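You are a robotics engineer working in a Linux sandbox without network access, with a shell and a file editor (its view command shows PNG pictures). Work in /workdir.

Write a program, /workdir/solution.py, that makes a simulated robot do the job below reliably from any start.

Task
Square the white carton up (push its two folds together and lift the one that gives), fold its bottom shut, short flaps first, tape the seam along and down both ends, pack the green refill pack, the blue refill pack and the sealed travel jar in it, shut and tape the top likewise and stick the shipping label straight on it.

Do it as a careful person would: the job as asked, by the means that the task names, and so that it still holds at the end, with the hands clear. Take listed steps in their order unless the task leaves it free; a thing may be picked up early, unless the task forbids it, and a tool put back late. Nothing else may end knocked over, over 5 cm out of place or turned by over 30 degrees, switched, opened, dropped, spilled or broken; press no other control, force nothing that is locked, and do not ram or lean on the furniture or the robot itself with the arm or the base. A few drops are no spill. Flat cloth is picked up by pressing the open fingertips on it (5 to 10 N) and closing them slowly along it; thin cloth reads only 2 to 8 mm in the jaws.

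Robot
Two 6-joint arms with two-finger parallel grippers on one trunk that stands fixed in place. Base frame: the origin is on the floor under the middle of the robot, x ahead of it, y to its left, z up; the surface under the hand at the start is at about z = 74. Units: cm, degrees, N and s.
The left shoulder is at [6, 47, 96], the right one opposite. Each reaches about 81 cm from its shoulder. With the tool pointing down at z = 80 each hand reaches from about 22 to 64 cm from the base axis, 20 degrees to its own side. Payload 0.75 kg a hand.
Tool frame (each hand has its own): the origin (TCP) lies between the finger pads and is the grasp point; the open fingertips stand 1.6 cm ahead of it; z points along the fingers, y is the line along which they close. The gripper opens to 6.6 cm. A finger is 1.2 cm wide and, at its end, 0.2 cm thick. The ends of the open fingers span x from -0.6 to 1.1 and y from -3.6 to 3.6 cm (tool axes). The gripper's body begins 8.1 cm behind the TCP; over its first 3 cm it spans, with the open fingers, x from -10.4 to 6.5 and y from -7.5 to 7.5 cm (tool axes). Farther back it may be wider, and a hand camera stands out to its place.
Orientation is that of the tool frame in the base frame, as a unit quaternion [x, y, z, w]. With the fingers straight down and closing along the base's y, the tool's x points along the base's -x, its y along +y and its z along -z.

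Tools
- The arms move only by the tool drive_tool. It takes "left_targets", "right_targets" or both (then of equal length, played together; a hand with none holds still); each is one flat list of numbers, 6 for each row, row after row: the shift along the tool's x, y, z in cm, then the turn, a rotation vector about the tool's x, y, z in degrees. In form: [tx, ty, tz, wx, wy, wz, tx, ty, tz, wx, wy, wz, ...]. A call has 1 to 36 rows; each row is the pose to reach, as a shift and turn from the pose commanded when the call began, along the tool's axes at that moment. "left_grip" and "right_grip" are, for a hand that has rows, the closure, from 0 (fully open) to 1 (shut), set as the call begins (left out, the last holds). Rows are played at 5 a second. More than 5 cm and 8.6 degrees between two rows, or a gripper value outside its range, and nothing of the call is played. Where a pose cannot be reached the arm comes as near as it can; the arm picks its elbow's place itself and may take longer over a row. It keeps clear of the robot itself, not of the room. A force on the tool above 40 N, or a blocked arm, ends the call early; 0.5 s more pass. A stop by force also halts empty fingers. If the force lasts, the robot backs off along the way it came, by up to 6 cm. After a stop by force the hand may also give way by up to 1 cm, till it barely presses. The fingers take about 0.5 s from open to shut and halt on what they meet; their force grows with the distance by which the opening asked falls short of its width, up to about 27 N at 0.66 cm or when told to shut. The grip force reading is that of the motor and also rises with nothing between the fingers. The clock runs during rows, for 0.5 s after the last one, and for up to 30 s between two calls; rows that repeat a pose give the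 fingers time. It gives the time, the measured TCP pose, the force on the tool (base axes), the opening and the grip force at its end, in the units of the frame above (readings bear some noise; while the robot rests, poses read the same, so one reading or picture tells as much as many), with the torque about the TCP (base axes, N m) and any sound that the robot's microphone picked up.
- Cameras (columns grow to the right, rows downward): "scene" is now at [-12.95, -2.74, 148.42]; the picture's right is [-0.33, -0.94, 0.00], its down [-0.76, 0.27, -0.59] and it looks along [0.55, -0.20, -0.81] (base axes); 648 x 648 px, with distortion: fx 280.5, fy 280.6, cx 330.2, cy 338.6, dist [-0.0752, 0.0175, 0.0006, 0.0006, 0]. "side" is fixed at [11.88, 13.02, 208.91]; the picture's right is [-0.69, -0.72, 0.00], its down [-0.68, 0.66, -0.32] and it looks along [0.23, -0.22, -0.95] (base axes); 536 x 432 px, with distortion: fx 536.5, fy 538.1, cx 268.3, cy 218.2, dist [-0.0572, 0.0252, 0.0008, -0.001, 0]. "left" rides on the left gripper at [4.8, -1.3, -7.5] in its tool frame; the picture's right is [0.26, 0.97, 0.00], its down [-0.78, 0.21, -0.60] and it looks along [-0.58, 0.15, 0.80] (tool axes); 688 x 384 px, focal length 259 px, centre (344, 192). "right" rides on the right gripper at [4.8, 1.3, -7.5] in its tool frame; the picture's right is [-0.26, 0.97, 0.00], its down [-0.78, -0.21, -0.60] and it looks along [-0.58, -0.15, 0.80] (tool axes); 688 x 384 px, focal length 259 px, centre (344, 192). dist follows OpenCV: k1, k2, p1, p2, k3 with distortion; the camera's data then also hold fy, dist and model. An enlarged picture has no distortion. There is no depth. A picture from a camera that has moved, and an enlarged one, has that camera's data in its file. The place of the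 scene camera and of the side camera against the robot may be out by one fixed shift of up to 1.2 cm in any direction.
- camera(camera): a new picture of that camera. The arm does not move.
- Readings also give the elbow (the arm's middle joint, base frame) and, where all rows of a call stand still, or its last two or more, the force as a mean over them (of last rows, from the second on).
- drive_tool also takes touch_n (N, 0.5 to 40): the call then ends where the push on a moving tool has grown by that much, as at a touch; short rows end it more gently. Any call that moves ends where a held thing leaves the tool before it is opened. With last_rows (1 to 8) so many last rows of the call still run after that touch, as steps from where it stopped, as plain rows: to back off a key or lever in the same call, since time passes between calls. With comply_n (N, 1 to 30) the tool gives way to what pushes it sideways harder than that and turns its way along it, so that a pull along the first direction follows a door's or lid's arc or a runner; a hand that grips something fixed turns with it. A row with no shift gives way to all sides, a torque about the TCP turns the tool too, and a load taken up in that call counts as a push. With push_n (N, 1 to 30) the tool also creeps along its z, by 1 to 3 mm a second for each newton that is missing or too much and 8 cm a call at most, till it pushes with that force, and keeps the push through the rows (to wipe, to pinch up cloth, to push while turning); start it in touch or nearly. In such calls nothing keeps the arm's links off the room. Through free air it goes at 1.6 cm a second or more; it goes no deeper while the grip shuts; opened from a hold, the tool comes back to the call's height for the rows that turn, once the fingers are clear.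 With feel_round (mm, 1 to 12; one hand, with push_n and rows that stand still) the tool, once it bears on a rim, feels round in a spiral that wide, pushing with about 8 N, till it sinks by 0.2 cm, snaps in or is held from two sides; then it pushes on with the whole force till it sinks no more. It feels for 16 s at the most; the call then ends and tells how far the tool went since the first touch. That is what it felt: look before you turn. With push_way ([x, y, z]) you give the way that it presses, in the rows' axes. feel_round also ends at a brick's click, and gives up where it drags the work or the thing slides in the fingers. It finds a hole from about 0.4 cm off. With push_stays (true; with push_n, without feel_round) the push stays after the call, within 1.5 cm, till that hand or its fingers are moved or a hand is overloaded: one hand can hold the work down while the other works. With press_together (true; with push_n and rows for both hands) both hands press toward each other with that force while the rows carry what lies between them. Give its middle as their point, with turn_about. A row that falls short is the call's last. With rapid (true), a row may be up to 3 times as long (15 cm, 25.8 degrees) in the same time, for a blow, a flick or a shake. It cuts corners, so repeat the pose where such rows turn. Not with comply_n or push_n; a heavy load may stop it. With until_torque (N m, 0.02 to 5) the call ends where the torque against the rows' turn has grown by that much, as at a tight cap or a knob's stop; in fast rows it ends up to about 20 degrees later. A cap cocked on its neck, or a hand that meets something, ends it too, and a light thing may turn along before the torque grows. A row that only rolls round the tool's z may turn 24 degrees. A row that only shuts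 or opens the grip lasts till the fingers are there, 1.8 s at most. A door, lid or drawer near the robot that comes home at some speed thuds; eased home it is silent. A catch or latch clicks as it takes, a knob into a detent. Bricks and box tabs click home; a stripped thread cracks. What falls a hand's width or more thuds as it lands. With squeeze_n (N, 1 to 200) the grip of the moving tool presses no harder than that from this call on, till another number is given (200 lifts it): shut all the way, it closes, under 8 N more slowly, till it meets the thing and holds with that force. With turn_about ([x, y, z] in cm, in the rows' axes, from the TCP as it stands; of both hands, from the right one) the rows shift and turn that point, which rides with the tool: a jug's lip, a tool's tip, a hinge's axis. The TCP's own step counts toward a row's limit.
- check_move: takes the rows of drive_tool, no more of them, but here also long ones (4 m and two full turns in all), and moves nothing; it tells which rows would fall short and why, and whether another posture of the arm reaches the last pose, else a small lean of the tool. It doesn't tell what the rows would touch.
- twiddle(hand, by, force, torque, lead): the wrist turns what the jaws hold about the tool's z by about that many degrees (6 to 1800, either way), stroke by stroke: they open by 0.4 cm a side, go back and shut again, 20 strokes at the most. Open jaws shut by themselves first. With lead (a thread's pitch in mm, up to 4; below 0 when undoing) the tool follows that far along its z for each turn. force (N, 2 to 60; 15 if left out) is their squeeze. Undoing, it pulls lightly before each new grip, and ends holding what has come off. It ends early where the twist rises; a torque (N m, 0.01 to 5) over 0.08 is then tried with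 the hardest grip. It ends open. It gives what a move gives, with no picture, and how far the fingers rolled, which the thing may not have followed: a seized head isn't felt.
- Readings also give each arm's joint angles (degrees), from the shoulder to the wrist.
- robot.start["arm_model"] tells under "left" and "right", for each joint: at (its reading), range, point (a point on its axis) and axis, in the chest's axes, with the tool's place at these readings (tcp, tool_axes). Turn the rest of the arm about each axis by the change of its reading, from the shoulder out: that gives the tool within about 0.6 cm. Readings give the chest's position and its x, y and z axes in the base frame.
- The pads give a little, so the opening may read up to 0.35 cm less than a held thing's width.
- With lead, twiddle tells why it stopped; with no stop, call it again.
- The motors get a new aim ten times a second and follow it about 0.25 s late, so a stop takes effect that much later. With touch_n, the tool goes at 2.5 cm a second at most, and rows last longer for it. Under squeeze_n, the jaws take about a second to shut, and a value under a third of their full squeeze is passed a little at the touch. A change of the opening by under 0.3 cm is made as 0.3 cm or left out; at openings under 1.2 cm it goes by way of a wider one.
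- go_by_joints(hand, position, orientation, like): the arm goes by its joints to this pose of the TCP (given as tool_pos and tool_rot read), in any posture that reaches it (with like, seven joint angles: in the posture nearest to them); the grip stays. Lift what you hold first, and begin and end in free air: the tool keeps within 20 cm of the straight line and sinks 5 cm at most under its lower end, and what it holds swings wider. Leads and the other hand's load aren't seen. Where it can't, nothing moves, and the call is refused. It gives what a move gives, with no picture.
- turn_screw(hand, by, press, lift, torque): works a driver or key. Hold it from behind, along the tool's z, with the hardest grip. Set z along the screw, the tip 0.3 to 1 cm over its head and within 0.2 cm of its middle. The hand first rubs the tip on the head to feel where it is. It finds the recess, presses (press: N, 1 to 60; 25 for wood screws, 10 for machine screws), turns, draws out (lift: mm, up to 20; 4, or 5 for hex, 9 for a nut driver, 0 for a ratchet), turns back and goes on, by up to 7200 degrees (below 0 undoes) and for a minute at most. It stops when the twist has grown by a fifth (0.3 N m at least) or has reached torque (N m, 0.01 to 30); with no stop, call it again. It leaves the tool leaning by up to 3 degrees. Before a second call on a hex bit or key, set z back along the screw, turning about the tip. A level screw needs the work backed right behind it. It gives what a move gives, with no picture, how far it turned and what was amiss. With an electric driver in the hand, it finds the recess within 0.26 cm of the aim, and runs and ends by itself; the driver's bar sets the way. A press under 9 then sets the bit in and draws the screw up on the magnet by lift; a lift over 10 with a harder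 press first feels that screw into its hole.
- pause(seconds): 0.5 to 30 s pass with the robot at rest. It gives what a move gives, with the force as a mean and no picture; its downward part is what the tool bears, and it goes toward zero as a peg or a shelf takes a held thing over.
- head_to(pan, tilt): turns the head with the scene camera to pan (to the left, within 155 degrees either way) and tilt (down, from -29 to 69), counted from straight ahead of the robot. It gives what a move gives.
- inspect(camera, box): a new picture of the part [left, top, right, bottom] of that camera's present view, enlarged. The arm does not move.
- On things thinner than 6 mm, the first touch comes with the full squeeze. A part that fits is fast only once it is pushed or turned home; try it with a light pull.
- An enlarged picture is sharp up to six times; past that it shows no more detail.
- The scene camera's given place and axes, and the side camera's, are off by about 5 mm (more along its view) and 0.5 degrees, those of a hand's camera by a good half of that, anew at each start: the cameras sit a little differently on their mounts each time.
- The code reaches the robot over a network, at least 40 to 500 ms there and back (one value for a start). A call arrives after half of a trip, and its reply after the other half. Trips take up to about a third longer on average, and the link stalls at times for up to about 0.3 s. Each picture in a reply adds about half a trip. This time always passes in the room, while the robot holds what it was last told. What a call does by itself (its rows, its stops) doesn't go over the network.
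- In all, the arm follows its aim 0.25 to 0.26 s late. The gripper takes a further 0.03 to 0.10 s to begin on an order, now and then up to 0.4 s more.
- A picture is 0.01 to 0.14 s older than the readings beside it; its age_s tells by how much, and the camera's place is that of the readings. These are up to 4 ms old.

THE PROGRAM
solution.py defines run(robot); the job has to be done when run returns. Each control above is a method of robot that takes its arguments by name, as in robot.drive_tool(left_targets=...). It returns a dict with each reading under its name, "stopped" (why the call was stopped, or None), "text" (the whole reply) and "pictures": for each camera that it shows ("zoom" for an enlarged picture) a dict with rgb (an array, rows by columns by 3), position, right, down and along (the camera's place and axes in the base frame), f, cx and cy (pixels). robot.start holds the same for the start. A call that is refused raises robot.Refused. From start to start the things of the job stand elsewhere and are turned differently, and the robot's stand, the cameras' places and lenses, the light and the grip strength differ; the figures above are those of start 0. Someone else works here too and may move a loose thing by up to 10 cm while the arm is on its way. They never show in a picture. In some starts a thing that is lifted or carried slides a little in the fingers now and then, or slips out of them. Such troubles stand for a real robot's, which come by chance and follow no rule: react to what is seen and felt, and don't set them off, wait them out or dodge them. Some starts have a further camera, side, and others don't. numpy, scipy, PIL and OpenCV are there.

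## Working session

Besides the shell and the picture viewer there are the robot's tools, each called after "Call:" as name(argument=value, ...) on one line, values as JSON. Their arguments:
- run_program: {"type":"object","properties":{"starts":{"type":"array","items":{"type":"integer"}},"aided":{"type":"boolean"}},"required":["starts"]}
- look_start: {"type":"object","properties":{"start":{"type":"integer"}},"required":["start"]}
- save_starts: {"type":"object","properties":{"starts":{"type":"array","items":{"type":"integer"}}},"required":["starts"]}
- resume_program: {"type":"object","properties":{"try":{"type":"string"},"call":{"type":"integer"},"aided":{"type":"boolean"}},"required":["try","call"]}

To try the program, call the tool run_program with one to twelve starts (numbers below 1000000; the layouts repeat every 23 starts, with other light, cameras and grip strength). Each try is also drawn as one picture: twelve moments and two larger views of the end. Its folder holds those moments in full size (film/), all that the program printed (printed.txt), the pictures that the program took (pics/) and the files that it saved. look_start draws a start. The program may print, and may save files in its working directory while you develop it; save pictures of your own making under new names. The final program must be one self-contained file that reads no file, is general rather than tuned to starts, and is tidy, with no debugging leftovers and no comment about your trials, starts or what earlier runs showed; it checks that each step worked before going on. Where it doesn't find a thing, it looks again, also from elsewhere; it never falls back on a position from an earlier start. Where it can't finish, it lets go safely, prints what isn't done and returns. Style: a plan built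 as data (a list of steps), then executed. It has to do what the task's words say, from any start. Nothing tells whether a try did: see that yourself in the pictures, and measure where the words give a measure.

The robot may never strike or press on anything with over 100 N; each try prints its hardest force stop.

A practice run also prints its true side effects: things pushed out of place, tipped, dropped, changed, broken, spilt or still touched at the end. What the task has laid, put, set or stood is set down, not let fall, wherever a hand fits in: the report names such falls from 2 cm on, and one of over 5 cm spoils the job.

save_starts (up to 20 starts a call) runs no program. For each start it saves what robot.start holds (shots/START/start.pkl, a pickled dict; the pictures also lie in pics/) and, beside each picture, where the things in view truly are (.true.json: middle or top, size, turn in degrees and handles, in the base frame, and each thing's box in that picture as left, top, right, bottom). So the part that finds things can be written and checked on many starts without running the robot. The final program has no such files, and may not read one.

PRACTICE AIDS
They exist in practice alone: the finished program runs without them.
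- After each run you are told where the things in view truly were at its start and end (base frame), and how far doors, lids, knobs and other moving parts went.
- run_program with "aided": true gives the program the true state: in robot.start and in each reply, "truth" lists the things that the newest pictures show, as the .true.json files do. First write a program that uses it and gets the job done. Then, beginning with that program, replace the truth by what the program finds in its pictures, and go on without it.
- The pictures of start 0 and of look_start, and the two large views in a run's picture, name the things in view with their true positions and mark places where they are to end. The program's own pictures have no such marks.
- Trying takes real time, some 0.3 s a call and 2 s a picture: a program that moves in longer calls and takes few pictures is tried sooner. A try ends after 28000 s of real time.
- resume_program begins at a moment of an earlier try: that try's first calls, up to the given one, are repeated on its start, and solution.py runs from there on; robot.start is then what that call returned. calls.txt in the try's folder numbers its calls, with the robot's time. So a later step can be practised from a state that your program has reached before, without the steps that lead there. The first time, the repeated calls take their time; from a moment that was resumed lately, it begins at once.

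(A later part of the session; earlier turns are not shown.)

```bash
cd /workdir && wc -l src/*.py && cat src/f_job.py
```

```text
   127 src/a_geo.py
   328 src/b_arm.py
   180 src/c_eye.py
   154 src/d_fit.py
   120 src/d_model.py
   303 src/e_sight.py
   147 src/e_ways.py
  1046 src/f_job.py
  2405 total
# ---------------------------------------------------------------- the job

class Job(Sight):
    """The steps of the job. `flat` is the frame of the lying carton, in the middle of the wall that it
    lies on; `top` is that of the standing one, in the middle of its upper end. In both, x runs along the
    long walls to the robot's right, y away from the robot and z up."""

    def __init__(self, robot):
        super().__init__(robot)
        self.left, self.right = self.driver.arms
        self.troubles = Trouble, robot.Refused, ValueError

    # ---- choosing places

    def clearance(self, poses, balls, skip=()):
        """The gap between a thing made of balls, at each pose, and the other things."""
        balls = placed(np.asarray(poses), balls)
        return np.min([box_gap(box, balls).min(-1) for box in [PLATFORM, *self.driver.boxes(skip)]], 0)

    def footing(self, poses, points):
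        """How far inside the table's front edge these points of a thing stay."""
        return carry(np.asarray(poses), points)[..., 0].min(-1) - self.edge

    def station(self, places, merit, moves, wish, now=None, skip=(), enough=1.2):
        """The place at which the arms have room for all moves, [(arm, ways)], as near as can be to a wish.

        merit(places) is the room that the carton itself has. If the place `now` has enough or nearly as much, it is kept.
        """
        def rated(places, floor):
            rating = merit(places)
            for arm, ways in moves:
                keep = rating > min(rating.max() - 6, floor)
                places, rating = places[keep], rating[keep]
                ways = places[:, None, None] @ np.asarray(ways)
                rating = np.minimum(rating, self.driver.merit(arm, ways, ['carton', *skip]).max(1))
            return places, np.minimum(rating, 2.5)

        places, rating = rated(places, -1)
        away = norm(spot(places) - spot(wish)) + 0.2 * norm(turn_of(inverse(wish) @ places))
        best = np.argmax(rating - 0.04 * away)
        self.margin = rating[best]
        if now is not None and (rated(now[None], -1)[1][0] > min(rating[best] - 0.8, enough)
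                                or strides(now, places[best], 1.6, 4) < 1):
            return now
        return places[best]

    def grid(self, z, ys, yaws):
        return np.array([level(x, y, z, yaw) for x, y, yaw in product(self.edge + np.arange(4, 21, 1.5), ys, yaws)])

    def clear_away(self, arm, up=6):
        """Lift a hand off what it touches, and park it."""
        self.driver.nudge(arm, up * Z)
        self.driver.park(arm)

    def lift_off(self, arm):
        """Raise a hand that presses, whose command lies well below it, till it is free."""
        height, slack = arm.pose[2, 3], -spot(arm.lag) * (X + Y)
        for _ in range(6):
            if arm.pose[2, 3] < height + 0.8:
                self.driver.nudge(arm, slack + 1.5 * Z, step=1, rest=2)
                arm.sent, slack = arm.resting, 0 * Z

    def press(self, arm, force, toward=0 * Z):
        """Press down, and go on doing so while the other hand works; `toward` is in the carton's axes."""
        self.driver.nudge(arm, self.top[:3, :3] @ toward, step=0.3, rest=8, push_stays=True, **arm.pushing(-Z, force))

    # ---- getting to know the place

    def survey(self):
        driver, calibration = self.driver, self.calibration
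        driver.blocks = {'unseen': [(shift(45, -15, 78), vec(40, 70, 6.5)), (shift(78, -20, 87), vec(20, 40, 14))]}
        for arm in driver.arms:
            driver.park(arm, OPEN)
        backdrop = self.eye.look(vec(50, -12, TABLE), 55)
        for arm in driver.arms:
            lags = []
            for pose in calibration.poses(arm, backdrop, 8):
                driver.travel(arm, pose)
                calibration.sight(arm)
                lags.append(arm.joints(arm.read) - arm.joints(arm.sent))
            arm.sag[1:3] = np.mean(lags, 0)[1:3]
            driver.park(arm)
        calibration.solve()
        if len(calibration.sightings) < 16 or np.median(norm(calibration.misses(calibration.errors))) > 0.2:
            raise Trouble('the fingertips were not seen well enough')
        self.see_all()
        for arm in driver.arms:
            ways = [[tool((x, y, TABLE + z), -Z, Y) for z in (5, -1)]
                    for x in self.edge + np.arange(6, 25, 2) for y in np.arange(-30 + 35 * (arm is self.left), 40, 3)]
            above, below = driver.choose(arm, ways, gap=0)
            driver.travel(arm, above, 0)
            driver.line(arm, shift(-3 * Z) @ above)
            if not driver.line(arm, shift(-1.5 * Z) @ below, step=0.3, touch_n=8):
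                if abs(carry(arm.pose, TIP)[2] - TABLE) < 1:
                    calibration.touches.append((arm, arm.read))
            self.clear_away(arm)
        calibration.solve()
        self.see_all()

    # ---- the goods

    def take(self, arm, name, grasp):
        """Pick one of the goods up; tells whether it is in the hand."""
        driver = self.driver
        driver.travel(arm, shift(8 * Z) @ self.goods[name] @ grasp, OPEN)
        if not self.see_item_from(arm, name):
            return False
        pose = self.goods[name] @ grasp
        driver.line(arm, [shift(5 * Z) @ pose, shift(2.2 * Z) @ pose], step=1.5)
        driver.settle(arm, shift(2.2 * Z) @ pose)
        driver.nudge(arm, -2.4 * Z, step=1)
        if abs(driver.grip(arm, 0) - 2 * GOODS[name][1] + 0.15) < 0.5:
            self.hold = inverse(arm.pose) @ self.goods[name]
            if driver.nudge(arm, 4 * Z, step=1):
                del driver.blocks[name]
                arm.thing, arm.load = name, placed(self.hold, box_balls(GOODS[name]))
                return True
        driver.line(arm, shift(4 * Z) @ arm.aim, OPEN, step=1)
        return False

    def let_go(self, arm):
        """Begin to rise while the jaws still hold, as the hand shifts aside when its joints turn round."""
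        self.driver.nudge(arm, (1 - spot(arm.lag)[2]) * Z, step=0.5)
        self.driver.grip(arm, OPEN)
        arm.unload()
        self.driver.nudge(arm, 4 * Z, step=1)

    def set_down(self, arm, place):
        """Stand the held one of the goods on the table."""
        driver, goal = self.driver, place @ inverse(self.hold)
        driver.travel(arm, shift(3 * Z) @ goal, upright=True, step=3)
        driver.line(arm, shift(-0.7 * Z) @ goal, step=0.6)
        self.set_item(arm.thing, place)
        self.let_go(arm)
        driver.nudge(arm, 3.5 * Z)

    def move_item(self, arm, name, spots):
        """Set one of the goods down on the first of these spots that suits the arm."""
        driver, start = self.driver, self.goods[name]
        grasps = holds(name)
        merit = driver.merit(arm, np.stack(np.broadcast_arrays(start @ grasps, spots[:, None] @ grasps), 2), [name])
        merit = np.minimum(merit, self.clearance(spots, box_balls(GOODS[name]), [name])[:, None] - 0.6)
        for k, g in zip(*np.unravel_index(np.argsort(-np.minimum(merit, 2.4).round(), None, 'stable'), merit.shape)):
            if merit[k, g] < 0:
                return False
            if arm.passes(shift(6 * Z) @ start @ grasps[g], shift(6 * Z) @ spots[k] @ grasps[g]):
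                break
        if self.take(arm, name, grasps[g]):
            self.set_down(arm, spots[k])
            if self.see_item_from(arm, name):
                return True
        driver.park(arm)
        self.see_item(name)
        return True

    def spots(self, name, xs, ys, yaws):
        return np.array([level(x, y, TABLE + GOODS[name][2], yaw) for y, x, yaw in product(ys, xs, yaws)])

    def aside(self, name, pose):
        """Whether one of the goods leaves room for the carton and the left hand; the tall jar has to stand far back."""
        x, y, _ = carry(pose, corners(GOODS[name])).min(0)
        return y > np.interp(x - self.edge, (15, 27), (22, 10)) and (name != 'jar' or x > self.edge + 20)

    def stow(self, name):
        """Stand one of the goods at the left."""
        spots = self.spots(name, np.arange(60, self.edge + 5, -1.5), np.arange(min(self.side_edge - 6, 38), 12, -2), (0, 180))
        spots = spots[[self.aside(name, place) for place in spots]]
        handy = self.driver.merit(self.left, (spots[:, None] @ packing_holds(name))[:, :, None], [name]).max(1) > 1
        return self.move_item(self.left, name, np.concatenate([spots[handy], spots[~handy]]))

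    def clear_goods(self):
        """Get the goods out of the way of the carton and the left hand."""
        for _ in range(9):
            waiting = [name for name, pose in self.goods.items() if not self.aside(name, pose)]
            waiting.sort(key=lambda name: -self.goods[name][1, 3])
            if not waiting:
                return self.driver.park(self.left)
            if not any(self.stow(name) for name in waiting):
                self.driver.park(self.left)
                xs = np.arange(45, self.edge + 7.5, -2.5)
                self.move_item(self.right, waiting[0], self.spots(waiting[0], xs, (8, 5, 2, -1), range(0, 360, 45)))
                self.driver.park(self.right)
        raise Trouble('the goods could not be moved out of the way')

    # ---- squaring the carton up

    def squaring_place(self):
        def merit(places):
            return np.minimum(self.clearance(places, np.r_[tube_balls((2, 45, 90)), placed(shift(-1.5 * X), tube_balls((115, 135)))], ['carton']),
                              self.footing(places, [(-END, -2, 0), (28, -2, 0)]))

        return self.station(self.grid(TABLE, np.arange(-30, -3), [heading(self.flat)]), merit, [
            (self.left, STOP), (self.right, [[at_fold(27.5, 0.8), at_fold(13, 15)]]),
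            (self.right, either([astride_fold(a) for a in (30, 90, 135)])), (self.right, either([DRAG])),
            (self.right, LIPS[:, None] @ [shift(0, 0, z) for z in (-6, 0)])], self.flat, self.flat)

    def clear_gun(self):
        """Draw the tape gun to the right if it leaves too little room for the carton."""
        self.see_gun()
        gun, places, margins = self.gun, [shift(-away * Y) @ self.gun for away in (0, 8, 16, 24) if away < 17 or self.gun[1, 3] > -48], []
        for place in places:
            self.set_gun(place)
            self.squaring_place()
            margins.append(min(self.margin, 0.4) - 0.15 * len(margins))
            if self.margin > 0.3:
                break
        self.set_gun(gun)
        self.drag_gun(places[np.argmax(margins)])

    def drag_flat(self):
        """Draw the flat carton to where both hands reach its folds."""
        driver, arm = self.driver, self.right
        for _ in range(5):
            self.see_lying()
            start, goal = self.flat, self.squaring_place()
            if goal is start:
                return
            if self.left.pose[2, 3] < TABLE + 10:
                self.clear_away(self.left)
            vias = between(start, goal, 0.5), shift((spot(goal) - spot(start)) * X) @ start
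            ways = [[between(a, b, s) for a, b in ((start, via), (via, goal)) for s in np.linspace(0, 1, 5)] for via in vias]
            way = np.array(max(ways, key=lambda way: min(2, self.clearance(way[2:], tube_balls([2]), ['carton']).min())))
            way = driver.choose(arm, either(way @ DRAG), ['carton'])
            driver.travel(arm, shift(5 * Z) @ way[0], OPEN)
            if not self.see_lying():
                driver.line(arm, way[0], step=0.8)
                driver.line(arm, way, step=1, push_n=7)
                driver.settle(arm, way[-1], 0.5, X + Y, push_n=7)
                driver.nudge(arm, 8 * Z)
                self.flat = goal
        raise Trouble('the flat carton could not be drawn into reach')

    def feel_table(self, arm, pose):
        """Touch the table at this pose; tells by how much the hand stands higher than it should there."""
        self.driver.line(arm, shift(1.2 * Z) @ pose, step=1.5)
        self.driver.line(arm, shift(-1.4 * Z) @ pose, step=0.3, touch_n=7)
        return np.clip(arm.pose[2, 3] - pose[2, 3], -0.5, 0.5)

    def open_folds(self, height):
        """Push the two folds together and lift the right one, which the fingertips meet at this height."""
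        driver, left, right = self.driver, self.left, self.right
        _, stop, back = driver.choose(left, self.flat @ STOP, ['carton'], 0)
        driver.travel(left, back, 0)
        driver.travel(right, self.flat @ at_fold(28, 4), 0)
        if self.see_lying((6, 6, 15)):
            return
        self.feel_table(left, stop)
        for way in 0 * X, 2.6 * self.flat[:3, 0]:
            driver.nudge(left, way, step=0.3, rest=4, push_stays=True, **left.pushing(-Z, 5))
        flat = self.flat @ shift(0, 0, self.feel_table(right, self.flat @ at_fold(27.5, 0.6)))
        driver.settle(right, flat @ at_fold(27.2, height), 0.1, Z)
        flat = shift(spot(right.lag) * Z) @ flat
        way = flat @ [at_fold(x, z) for x, z in ((27, height), (23.5, height), (22.5, 4.5), (22, 6), (21, 10))]
        driver.line(right, way[1:], step=0.5)
        if norm(carry(right.pose, TIP) - carry(left.pose, TIP)) < 36.6:
            arc = flat @ [at_fold(9.3 + 15 * cos(a), 15 * sin(a)) for a in (40, 55, 70, 82)]
            driver.line(right, arc, step=0.8, touch_n=22)
            driver.line(right, [*arc[-2::-1], flat @ at_fold(26, 8), flat @ at_fold(30, 9)], step=1.5)
            self.shear = 25
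        else:
            driver.line(right, [way[2], flat @ at_fold(25, 2), flat @ at_fold(28.5, 2)], step=0.8)
        self.see_lying((4, 4, 10), 24)

    def bend_over(self):
        """Push the walls on as far as they go, pressing down on them to keep the carton from sliding."""
        driver, left, right = self.driver, self.left, self.right
        flat, first = self.flat, self.shear
        keys = flat @ [astride_fold(a) for a in (first, 90, 135)]
        roll = inverse(keys[0]) @ driver.choose(right, either(keys), ['carton'])[0]

        def arc(angles, above):
            return flat @ shift(-1.2, 0, above) @ [astride_fold(a) for a in angles] @ roll

        driver.travel(right, flat @ shift(2.5, 0, 4.5) @ astride_fold(first) @ roll, OPEN)
        driver.line(right, flat @ shift(1.5, 0, 0.3) @ astride_fold(first) @ roll, step=1)
        driver.line(right, arc(np.linspace(first, max(first, 100), 7), 0.3), step=0.8)
        driver.line(right, right.aim, rest=6, push_stays=True, **right.pushing(-Z, 10))
        if carry(left.pose, TIP)[2] < TABLE + 3:
            driver.line(left, shift(3 * Z - 5 * flat[:3, 0]) @ left.aim)
            driver.park(left)
        way = arc(np.linspace(max(first, 100), 135, 5), 0)
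        driver.line(right, shift(spot(right.aim) - spot(way[0])) @ way[1:], step=0.6, rest=8, **right.pushing(-Z, 10))
        driver.line(right, [*arc((125, 110, 95), 1.5), *arc([85], 7)], step=1)
< truncated lines 294-745 >
....choose(arm, ways, ['carton'], 4) for arm, ways in option.items()}
            for arm, way in ways.items():
                driver.travel(arm, way[0], 4)
                driver.settle(arm, way[0], 0.3)
            if not self.see_taped():
                break
        driver.lines({arm: way[1] for arm, way in ways.items()}, step=0.8, rest=3)
        driver.lines({arm: way[2:-2] for arm, way in ways.items()}, step=1, turn=5, rest=3)
        hover = goal @ shift(0, 0, 6.4 + 3 - WALL)
        for _ in range(3):
            seen = self.see_carried(hover)
            if self.quality < 0.3 or strides(seen, hover, 1, 4) < 1:
                break
            mends = [hover @ spin(X, share * turn_of(inverse(hover) @ seen)[0]) @ inverse(seen) for share in (0, 0.3, 0.6, 1)]
            mend = max(mends, key=lambda mend: min(0, *(arm.ease(mend @ arm.aim) for arm in ways)))
            driver.lines({arm: mend @ arm.aim for arm in ways}, step=1, turn=4, rest=3)
        driver.lines({arm: shift(-6.4 * Z) @ arm.aim for arm in ways}, step=1, rest=3)
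        driver.lines({arm: shift(0.7 * Z) @ arm.aim @ shift(-4.1 * Z) for arm in ways}, step=0.8)
        self.flaps = np.zeros(4)
        self.set_standing(goal)
        for arm in driver.arms:
            self.clear_away(arm)
        self.see_standing(give=(20, 20, 30, 30))

    def spread_flap(self):
        """Bend the far flap outward, to make room for the hand's camera."""
        driver, left, right = self.driver, self.left, self.right
        for _ in range(5):
            self.set_right(self.packing_place, self.follow_standing)
            pinch, flare = self.top @ NEAR_PINCH[0], self.top @ FLARE[0]
            driver.travel(left, pinch[0], 5)
            driver.travel(right, flare[0], 0)
            if self.follow_standing():
                continue
            driver.line(left, pinch[1], step=1.5)
            driver.grip(left, 0)
            driver.line(right, flare[1:], step=0.8, rest=3)
            driver.line(right, [flare[3], shift(7 * Z) @ flare[2]], 2.5)
            driver.line(left, [pinch[1], pinch[0]], 5, step=1.2)
            self.flaps[3] = -30
            self.set_standing(self.top)
            for arm in right, left:
                driver.park(arm)
            self.see_standing(give=(0, 0, 20, 35))
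            if self.spread:
                return
        raise Trouble('the far flap does not stay spread')

    def pick_for_packing(self, name, end):
        """Pick one of the goods up; tells the hand's pose, in the carton's axes, at which it is to be let go."""
        driver, arm, grasps = self.driver, self.left, packing_holds(name)
        for _ in range(5):
            ways = [[shift(z * Z) @ self.goods[name] @ grasp for z in (0, 8)] + [self.top @ packed(name, end, 12) @ grasps[0]]
                    for grasp in grasps]
            if driver.merit(arm, ways, [name, 'carton']).max() < 0.3 and self.stow(name):
                continue
            grasp = inverse(self.goods[name]) @ driver.choose(arm, ways, [name, 'carton'])[0]
            if self.take(arm, name, grasp):
                return packed(name, end) @ grasps[0] @ inverse(grasp) @ inverse(self.hold)
            driver.park(arm)
            self.see_item(name)
        raise Trouble(f'the {name} could not be picked up')

    def peek(self):
        """Bring the left hand's camera over the open carton."""
        self.driver.travel(self.left, self.top @ PEEK, OPEN)
        self.follow_standing()

    def between_packs(self):
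        """The x nearest to the carton's middle at which the two packs leave room for the jar."""
        self.peek()
        left, right = (self.see_packed(name, end) for name, end in (('green pack', -1), ('blue pack', 1)))
        return 0.3 if left is None or right is None else np.median([spot(left)[0] + 5.9, 0.3, spot(right)[0] - 5.9])

    def lower(self, place):
        """Lower what the left hand holds onto the carton's floor; where it lands on something, step aside."""
        driver, arm = self.driver, self.left
        for aside in 0, -0.9, 0.9, -1.8, 1.8:
            goal = self.top @ shift(aside * X) @ place
            for z in 6, 2:
                driver.line(arm, shift(spot(arm.lag) * (X + Y) + z * Z) @ goal, step=1.2)
                driver.settle(arm, shift(z * Z) @ goal, 0.25, X + Y)
            driver.nudge(arm, -3 * Z, step=0.5)
            if spot(arm.pose - goal)[2] < 1.6:
                return goal
            driver.nudge(arm, 6 * Z, step=1)
        raise Trouble(f'the {arm.thing} does not get down into the carton')

    def pack(self, name, end):
        """Set one of the goods down in the carton, at its left (-1) or right (1) end or between the others (0)."""
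        driver, arm = self.driver, self.left
        self.set_right(self.packing_place, self.follow_standing)
        if name not in driver.blocks:
            self.peek()
            if self.see_inside(name):
                return
            driver.park(arm)
            self.see_item(name)
        aside, back = shift(0 if end else self.between_packs(), 0, 0), shift(4 * min(end, 0) * X)
        place = aside @ self.pick_for_packing(name, end)
        for _ in range(4):
            driver.travel(arm, self.top @ shift(22 * Z) @ back @ place, upright=True, step=3)
            if not self.follow_standing():
                break
        driver.line(arm, arm.lag @ shift(17 * Z) @ self.top @ place, step=1.2)
        driver.settle(arm, shift(17 * Z) @ self.top @ place, 0.25, X + Y)
        goal = self.lower(place)
        self.let_go(arm)
        driver.line(arm, shift(14 * Z) @ goal, step=1.5)
        driver.line(arm, self.top @ [shift(19 * Z) @ back @ place, PEEK])
        if self.see_packed(name, end) is None and not self.see_inside(name):
            raise Trouble(f'the {name} is not in the carton')

    # ---- the label

    def labelling_place(self):
        """Chooses how the hand is swung on the label; gives the place at which the carton lets it work so."""
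        driver, best = self.driver, None
        places = self.grid(ON_BOTTOM, np.arange(-25, -3, 1.5), range(-110, -44, 5))
        for swing in range(0, 61, 10):
            approach = self.label @ label_approach(swing)
            hand = self.left.balls(approach, 3).reshape(-1, 4)
            reach = driver.merit(self.left, approach[None], ['label', 'feeder', 'carton'], 3)[0]

            def merit(places):
                gaps = [box_gap((place @ shift(0, 0, -WALL), vec(END, SIDE, WALL) + 0.5), hand).min() for place in places]
                return np.minimum(np.minimum(self.standing_room(places), gaps), reach)

            place = self.station(places, merit, [
                (self.left, [LABEL_SPOT @ label_laying(swing)[[0, -2]]]), (self.right, on_top(1)),
                *[(arm, end_hold(-arm.side)[:, :1]) for arm in driver.arms]],
                self.top, self.top)
            rating = min(self.margin, 1.5) + (place is self.top) - swing / 100
            if best is None or rating > best[0]:
                best = rating, swing, place
            if rating > 1.7:
                break
        self.swing = best[1]
        self.margin = best[0]
        return best[2]

    def slide_carton(self, goal, has_moved):
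        """Take the carton by its end walls between both hands, and slide it to a new place."""
        driver = self.driver
        ways = {arm: driver.choose(arm, np.hstack([self.top @ end_hold(-arm.side), goal @ end_hold(-arm.side)[:, ::-1]]), ['carton'], 5)
                for arm in driver.arms}
        for arm, way in ways.items():
            driver.travel(arm, way[0], 5)
            driver.settle(arm, way[0], 0.3)
        if not has_moved():
            driver.lines({arm: arm.lag @ way[1] for arm, way in ways.items()}, step=0.8, rest=3)
            driver.lines({arm: shift(0.6 * Z + spot(arm.lag) * X) @ way[2] for arm, way in ways.items()}, step=0.8, turn=3, rest=3)
            driver.lines({arm: way[3] for arm, way in ways.items()}, step=1)
            self.set_standing(goal)
        for arm in driver.arms:
            driver.park(arm)
        has_moved()

    def take_label(self):
        """Pinch the end that juts out of the feeder, and peel the label off."""
        driver, arm = self.driver, self.left
        self.see_taped()
        for _ in range(6):
            self.see_label()
            goal = self.labelling_place()
            if goal is not self.top:
                self.slide_carton(goal, self.see_taped)
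                continue
            approach = self.label @ label_approach(self.swing)
            driver.travel(arm, approach[0], 3)
            driver.settle(arm, approach[0], 0.15)
            driver.line(arm, arm.lag @ approach[1], step=0.8)
            driver.settle(arm, approach[1], 0.15)
            driver.grip(arm, 0)
            driver.line(arm, self.label @ [label_pinch(self.swing, x, z) for x, z in ((0.3, 2), (0.8, 4), (1.5, 7), (1.5, 14))], step=0.7)
            arm.load = placed(inverse(label_pinch(self.swing, pitch=-12)), box_balls(LABEL))
            del driver.blocks['label']
            driver.travel(arm, self.top @ LABEL_SPOT @ label_pinch(self.swing, 2, 11), step=2)
            arm.unload()
            if self.locate(self.features(spot(self.label), 12), LABEL_MODEL, self.label, (3, 3, 15))[1] < 0.6:
                return
        raise Trouble('the label could not be taken')

    def lay_label(self):
        """Turn the hanging label straight, and lay it down."""
        driver, arm = self.driver, self.left
        for _ in range(4):
            if not self.see_taped():
                break
            driver.line(arm, self.top @ LABEL_SPOT @ label_pinch(self.swing, 2, 11))
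        place, way = self.top @ LABEL_SPOT, label_laying(self.swing)
        driver.settle(arm, place @ way[0], 0.2)
        for _ in range(4):
            hanging = shift(spot(arm.pose - place @ way[0]) * Z) @ self.top @ LABEL_SPOT @ shift(2, 0, 8.5)
            seen = self.see_held_label(hanging)
            if self.quality < 0.3 or strides(seen, hanging, 0.4, 1.2) < 1:
                break
            place = hanging @ inverse(seen) @ shift(spot(arm.pose - place @ way[0]) * (X + Y)) @ place
            driver.line(arm, hanging @ inverse(seen) @ arm.aim, turn=3, rest=3)
        for pose in place @ way[1:-1]:
            driver.line(arm, shift(spot(arm.lag) * vec(1, 1, 0.6)) @ pose, step=0.5)

    def dab(self, x):
        """Press on the label with both fingertips of the right hand."""
        driver, arm, place = self.driver, self.right, self.top @ LABEL_SPOT
        above, on = driver.choose(arm, either(place @ [dabbing(x, z) for z in (3.5, 0)]), ['carton'], 4)
        driver.travel(arm, above, 4)
        driver.line(arm, shift(spot(arm.lag) * (X + Y)) @ on, step=0.8)
        self.press(arm, 9)

    def press_label(self):
        """Let go of the label while the right hand holds it, and press it on all along."""
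        driver, left, right = self.driver, self.left, self.right
        self.dab(2)
        driver.grip(left, 1.2)
        driver.nudge(left, self.top[:3, :3] @ (-5.5, 0, 0), step=0.6)
        driver.nudge(left, self.top[:3, :3] @ (-6, 0, 5), step=1)
        driver.park(left)
        for x in 4.3, 0, -2.2, -4.3:
            driver.nudge(right, 4 * Z)
            self.dab(x)
        self.clear_away(right)
        self.see_taped()
        place = self.top @ LABEL_SPOT
        if strides(place, self.find('label on the carton', STUCK_LABEL_MODEL, place, [(3, 3, 20)], 0.4), 2.5, 5) > 1:
            raise Trouble('the label is not straight')

    # ---- getting out of trouble

    def withdraw(self, arm):
        """Lift a hand off its work, put back what it holds, and park it."""
        driver, thing = self.driver, arm.thing
        if thing is None or arm.gap < 1.2:
            arm.unload()
            driver.grip(arm, max(arm.gap, 3))
        inward = unit((arm.shoulder - spot(arm.aim)) * (X + Y))
        lifts = np.array([shift(up * Z + reach * inward) @ arm.aim for up, reach in product((10, 5, 0), (0, 3, 6, 10))])
        if arm.pose[2, 3] < ON_FLAPS + 10 or arm.thing == 'gun':
            driver.line(arm, lifts[np.argmax(np.minimum(arm.ease(lifts), 0))], step=1)
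        if arm.thing == 'gun':
            self.put_gun_back()
        elif arm.thing:
            self.set_down(arm, self.goods[thing])
        driver.park(arm)
        with suppress(Trouble):
            if thing == 'gun':
                self.see_gun()
            elif thing:
                self.see_item(thing)

    def recover(self):
        """Bring both hands to rest and look at the carton anew; tells whether the hands are at rest."""
        busy = [self.right, self.left]
        for arm in busy * 2:
            with suppress(*self.troubles):
                if arm in busy:
                    self.withdraw(arm)
                    busy.remove(arm)
        with suppress(*self.troubles):
            if 'unseen' not in self.driver.blocks:
                self.see_carton()
        return not busy


# ---------------------------------------------------------------- the plan
# Each step is what it does and its actions. After a trouble the hands let go, and the step begins anew.

def shutting(end):
    return [(f'fold the short flaps of the {end}', [(Job.fold_short_flaps,)]),
            (f'shut and tape the {end}', [(Job.shut_long_flaps,), (Job.take_gun,), (Job.reach_wall,), (Job.tape_left_wall,),
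                                          (Job.tape_top,), (Job.tape_right_wall,), (Job.put_gun_back,), (Job.check_tape,)])]


PLAN = [('find the things', [(Job.survey,)]),
        ('make room for the carton', [(Job.clear_goods,), (Job.clear_gun,)]),
        ('square the carton up', [(Job.square_up,)]),
        ('stand it with its bottom up', [(Job.stand_up,)]),
        *shutting('bottom'),
        ('turn it over', [(Job.turn_over,)]),
        ('spread its far flap', [(Job.spread_flap,)]),
        ('pack the green refill pack', [(Job.pack, 'green pack', -1)]),
        ('pack the blue refill pack', [(Job.pack, 'blue pack', 1)]),
        ('pack the travel jar', [(Job.pack, 'jar', 0)]),
        *shutting('top'),
        ('stick the label on', [(Job.take_label,), (Job.lay_label,), (Job.press_label,)])]
TRIES = 4


def carry_out(job, title, actions):
    """Tells whether the step was done."""
    for _ in range(TRIES):
        try:
            for action, *arguments in actions:
                action(job, *arguments)
            return True
        except job.troubles as trouble:
            print(f'Could not {title}: {trouble}.')
            if not job.recover():
                break
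    return False


def execute(job, plan):
    for number, (title, actions) in enumerate(plan):
        if not carry_out(job, title, actions):
            print('Not done:', '; '.join(title for title, _ in plan[number:]))
            return
    print('The carton is packed, taped and labelled.')


def run(robot):
    execute(Job(robot), PLAN)
```

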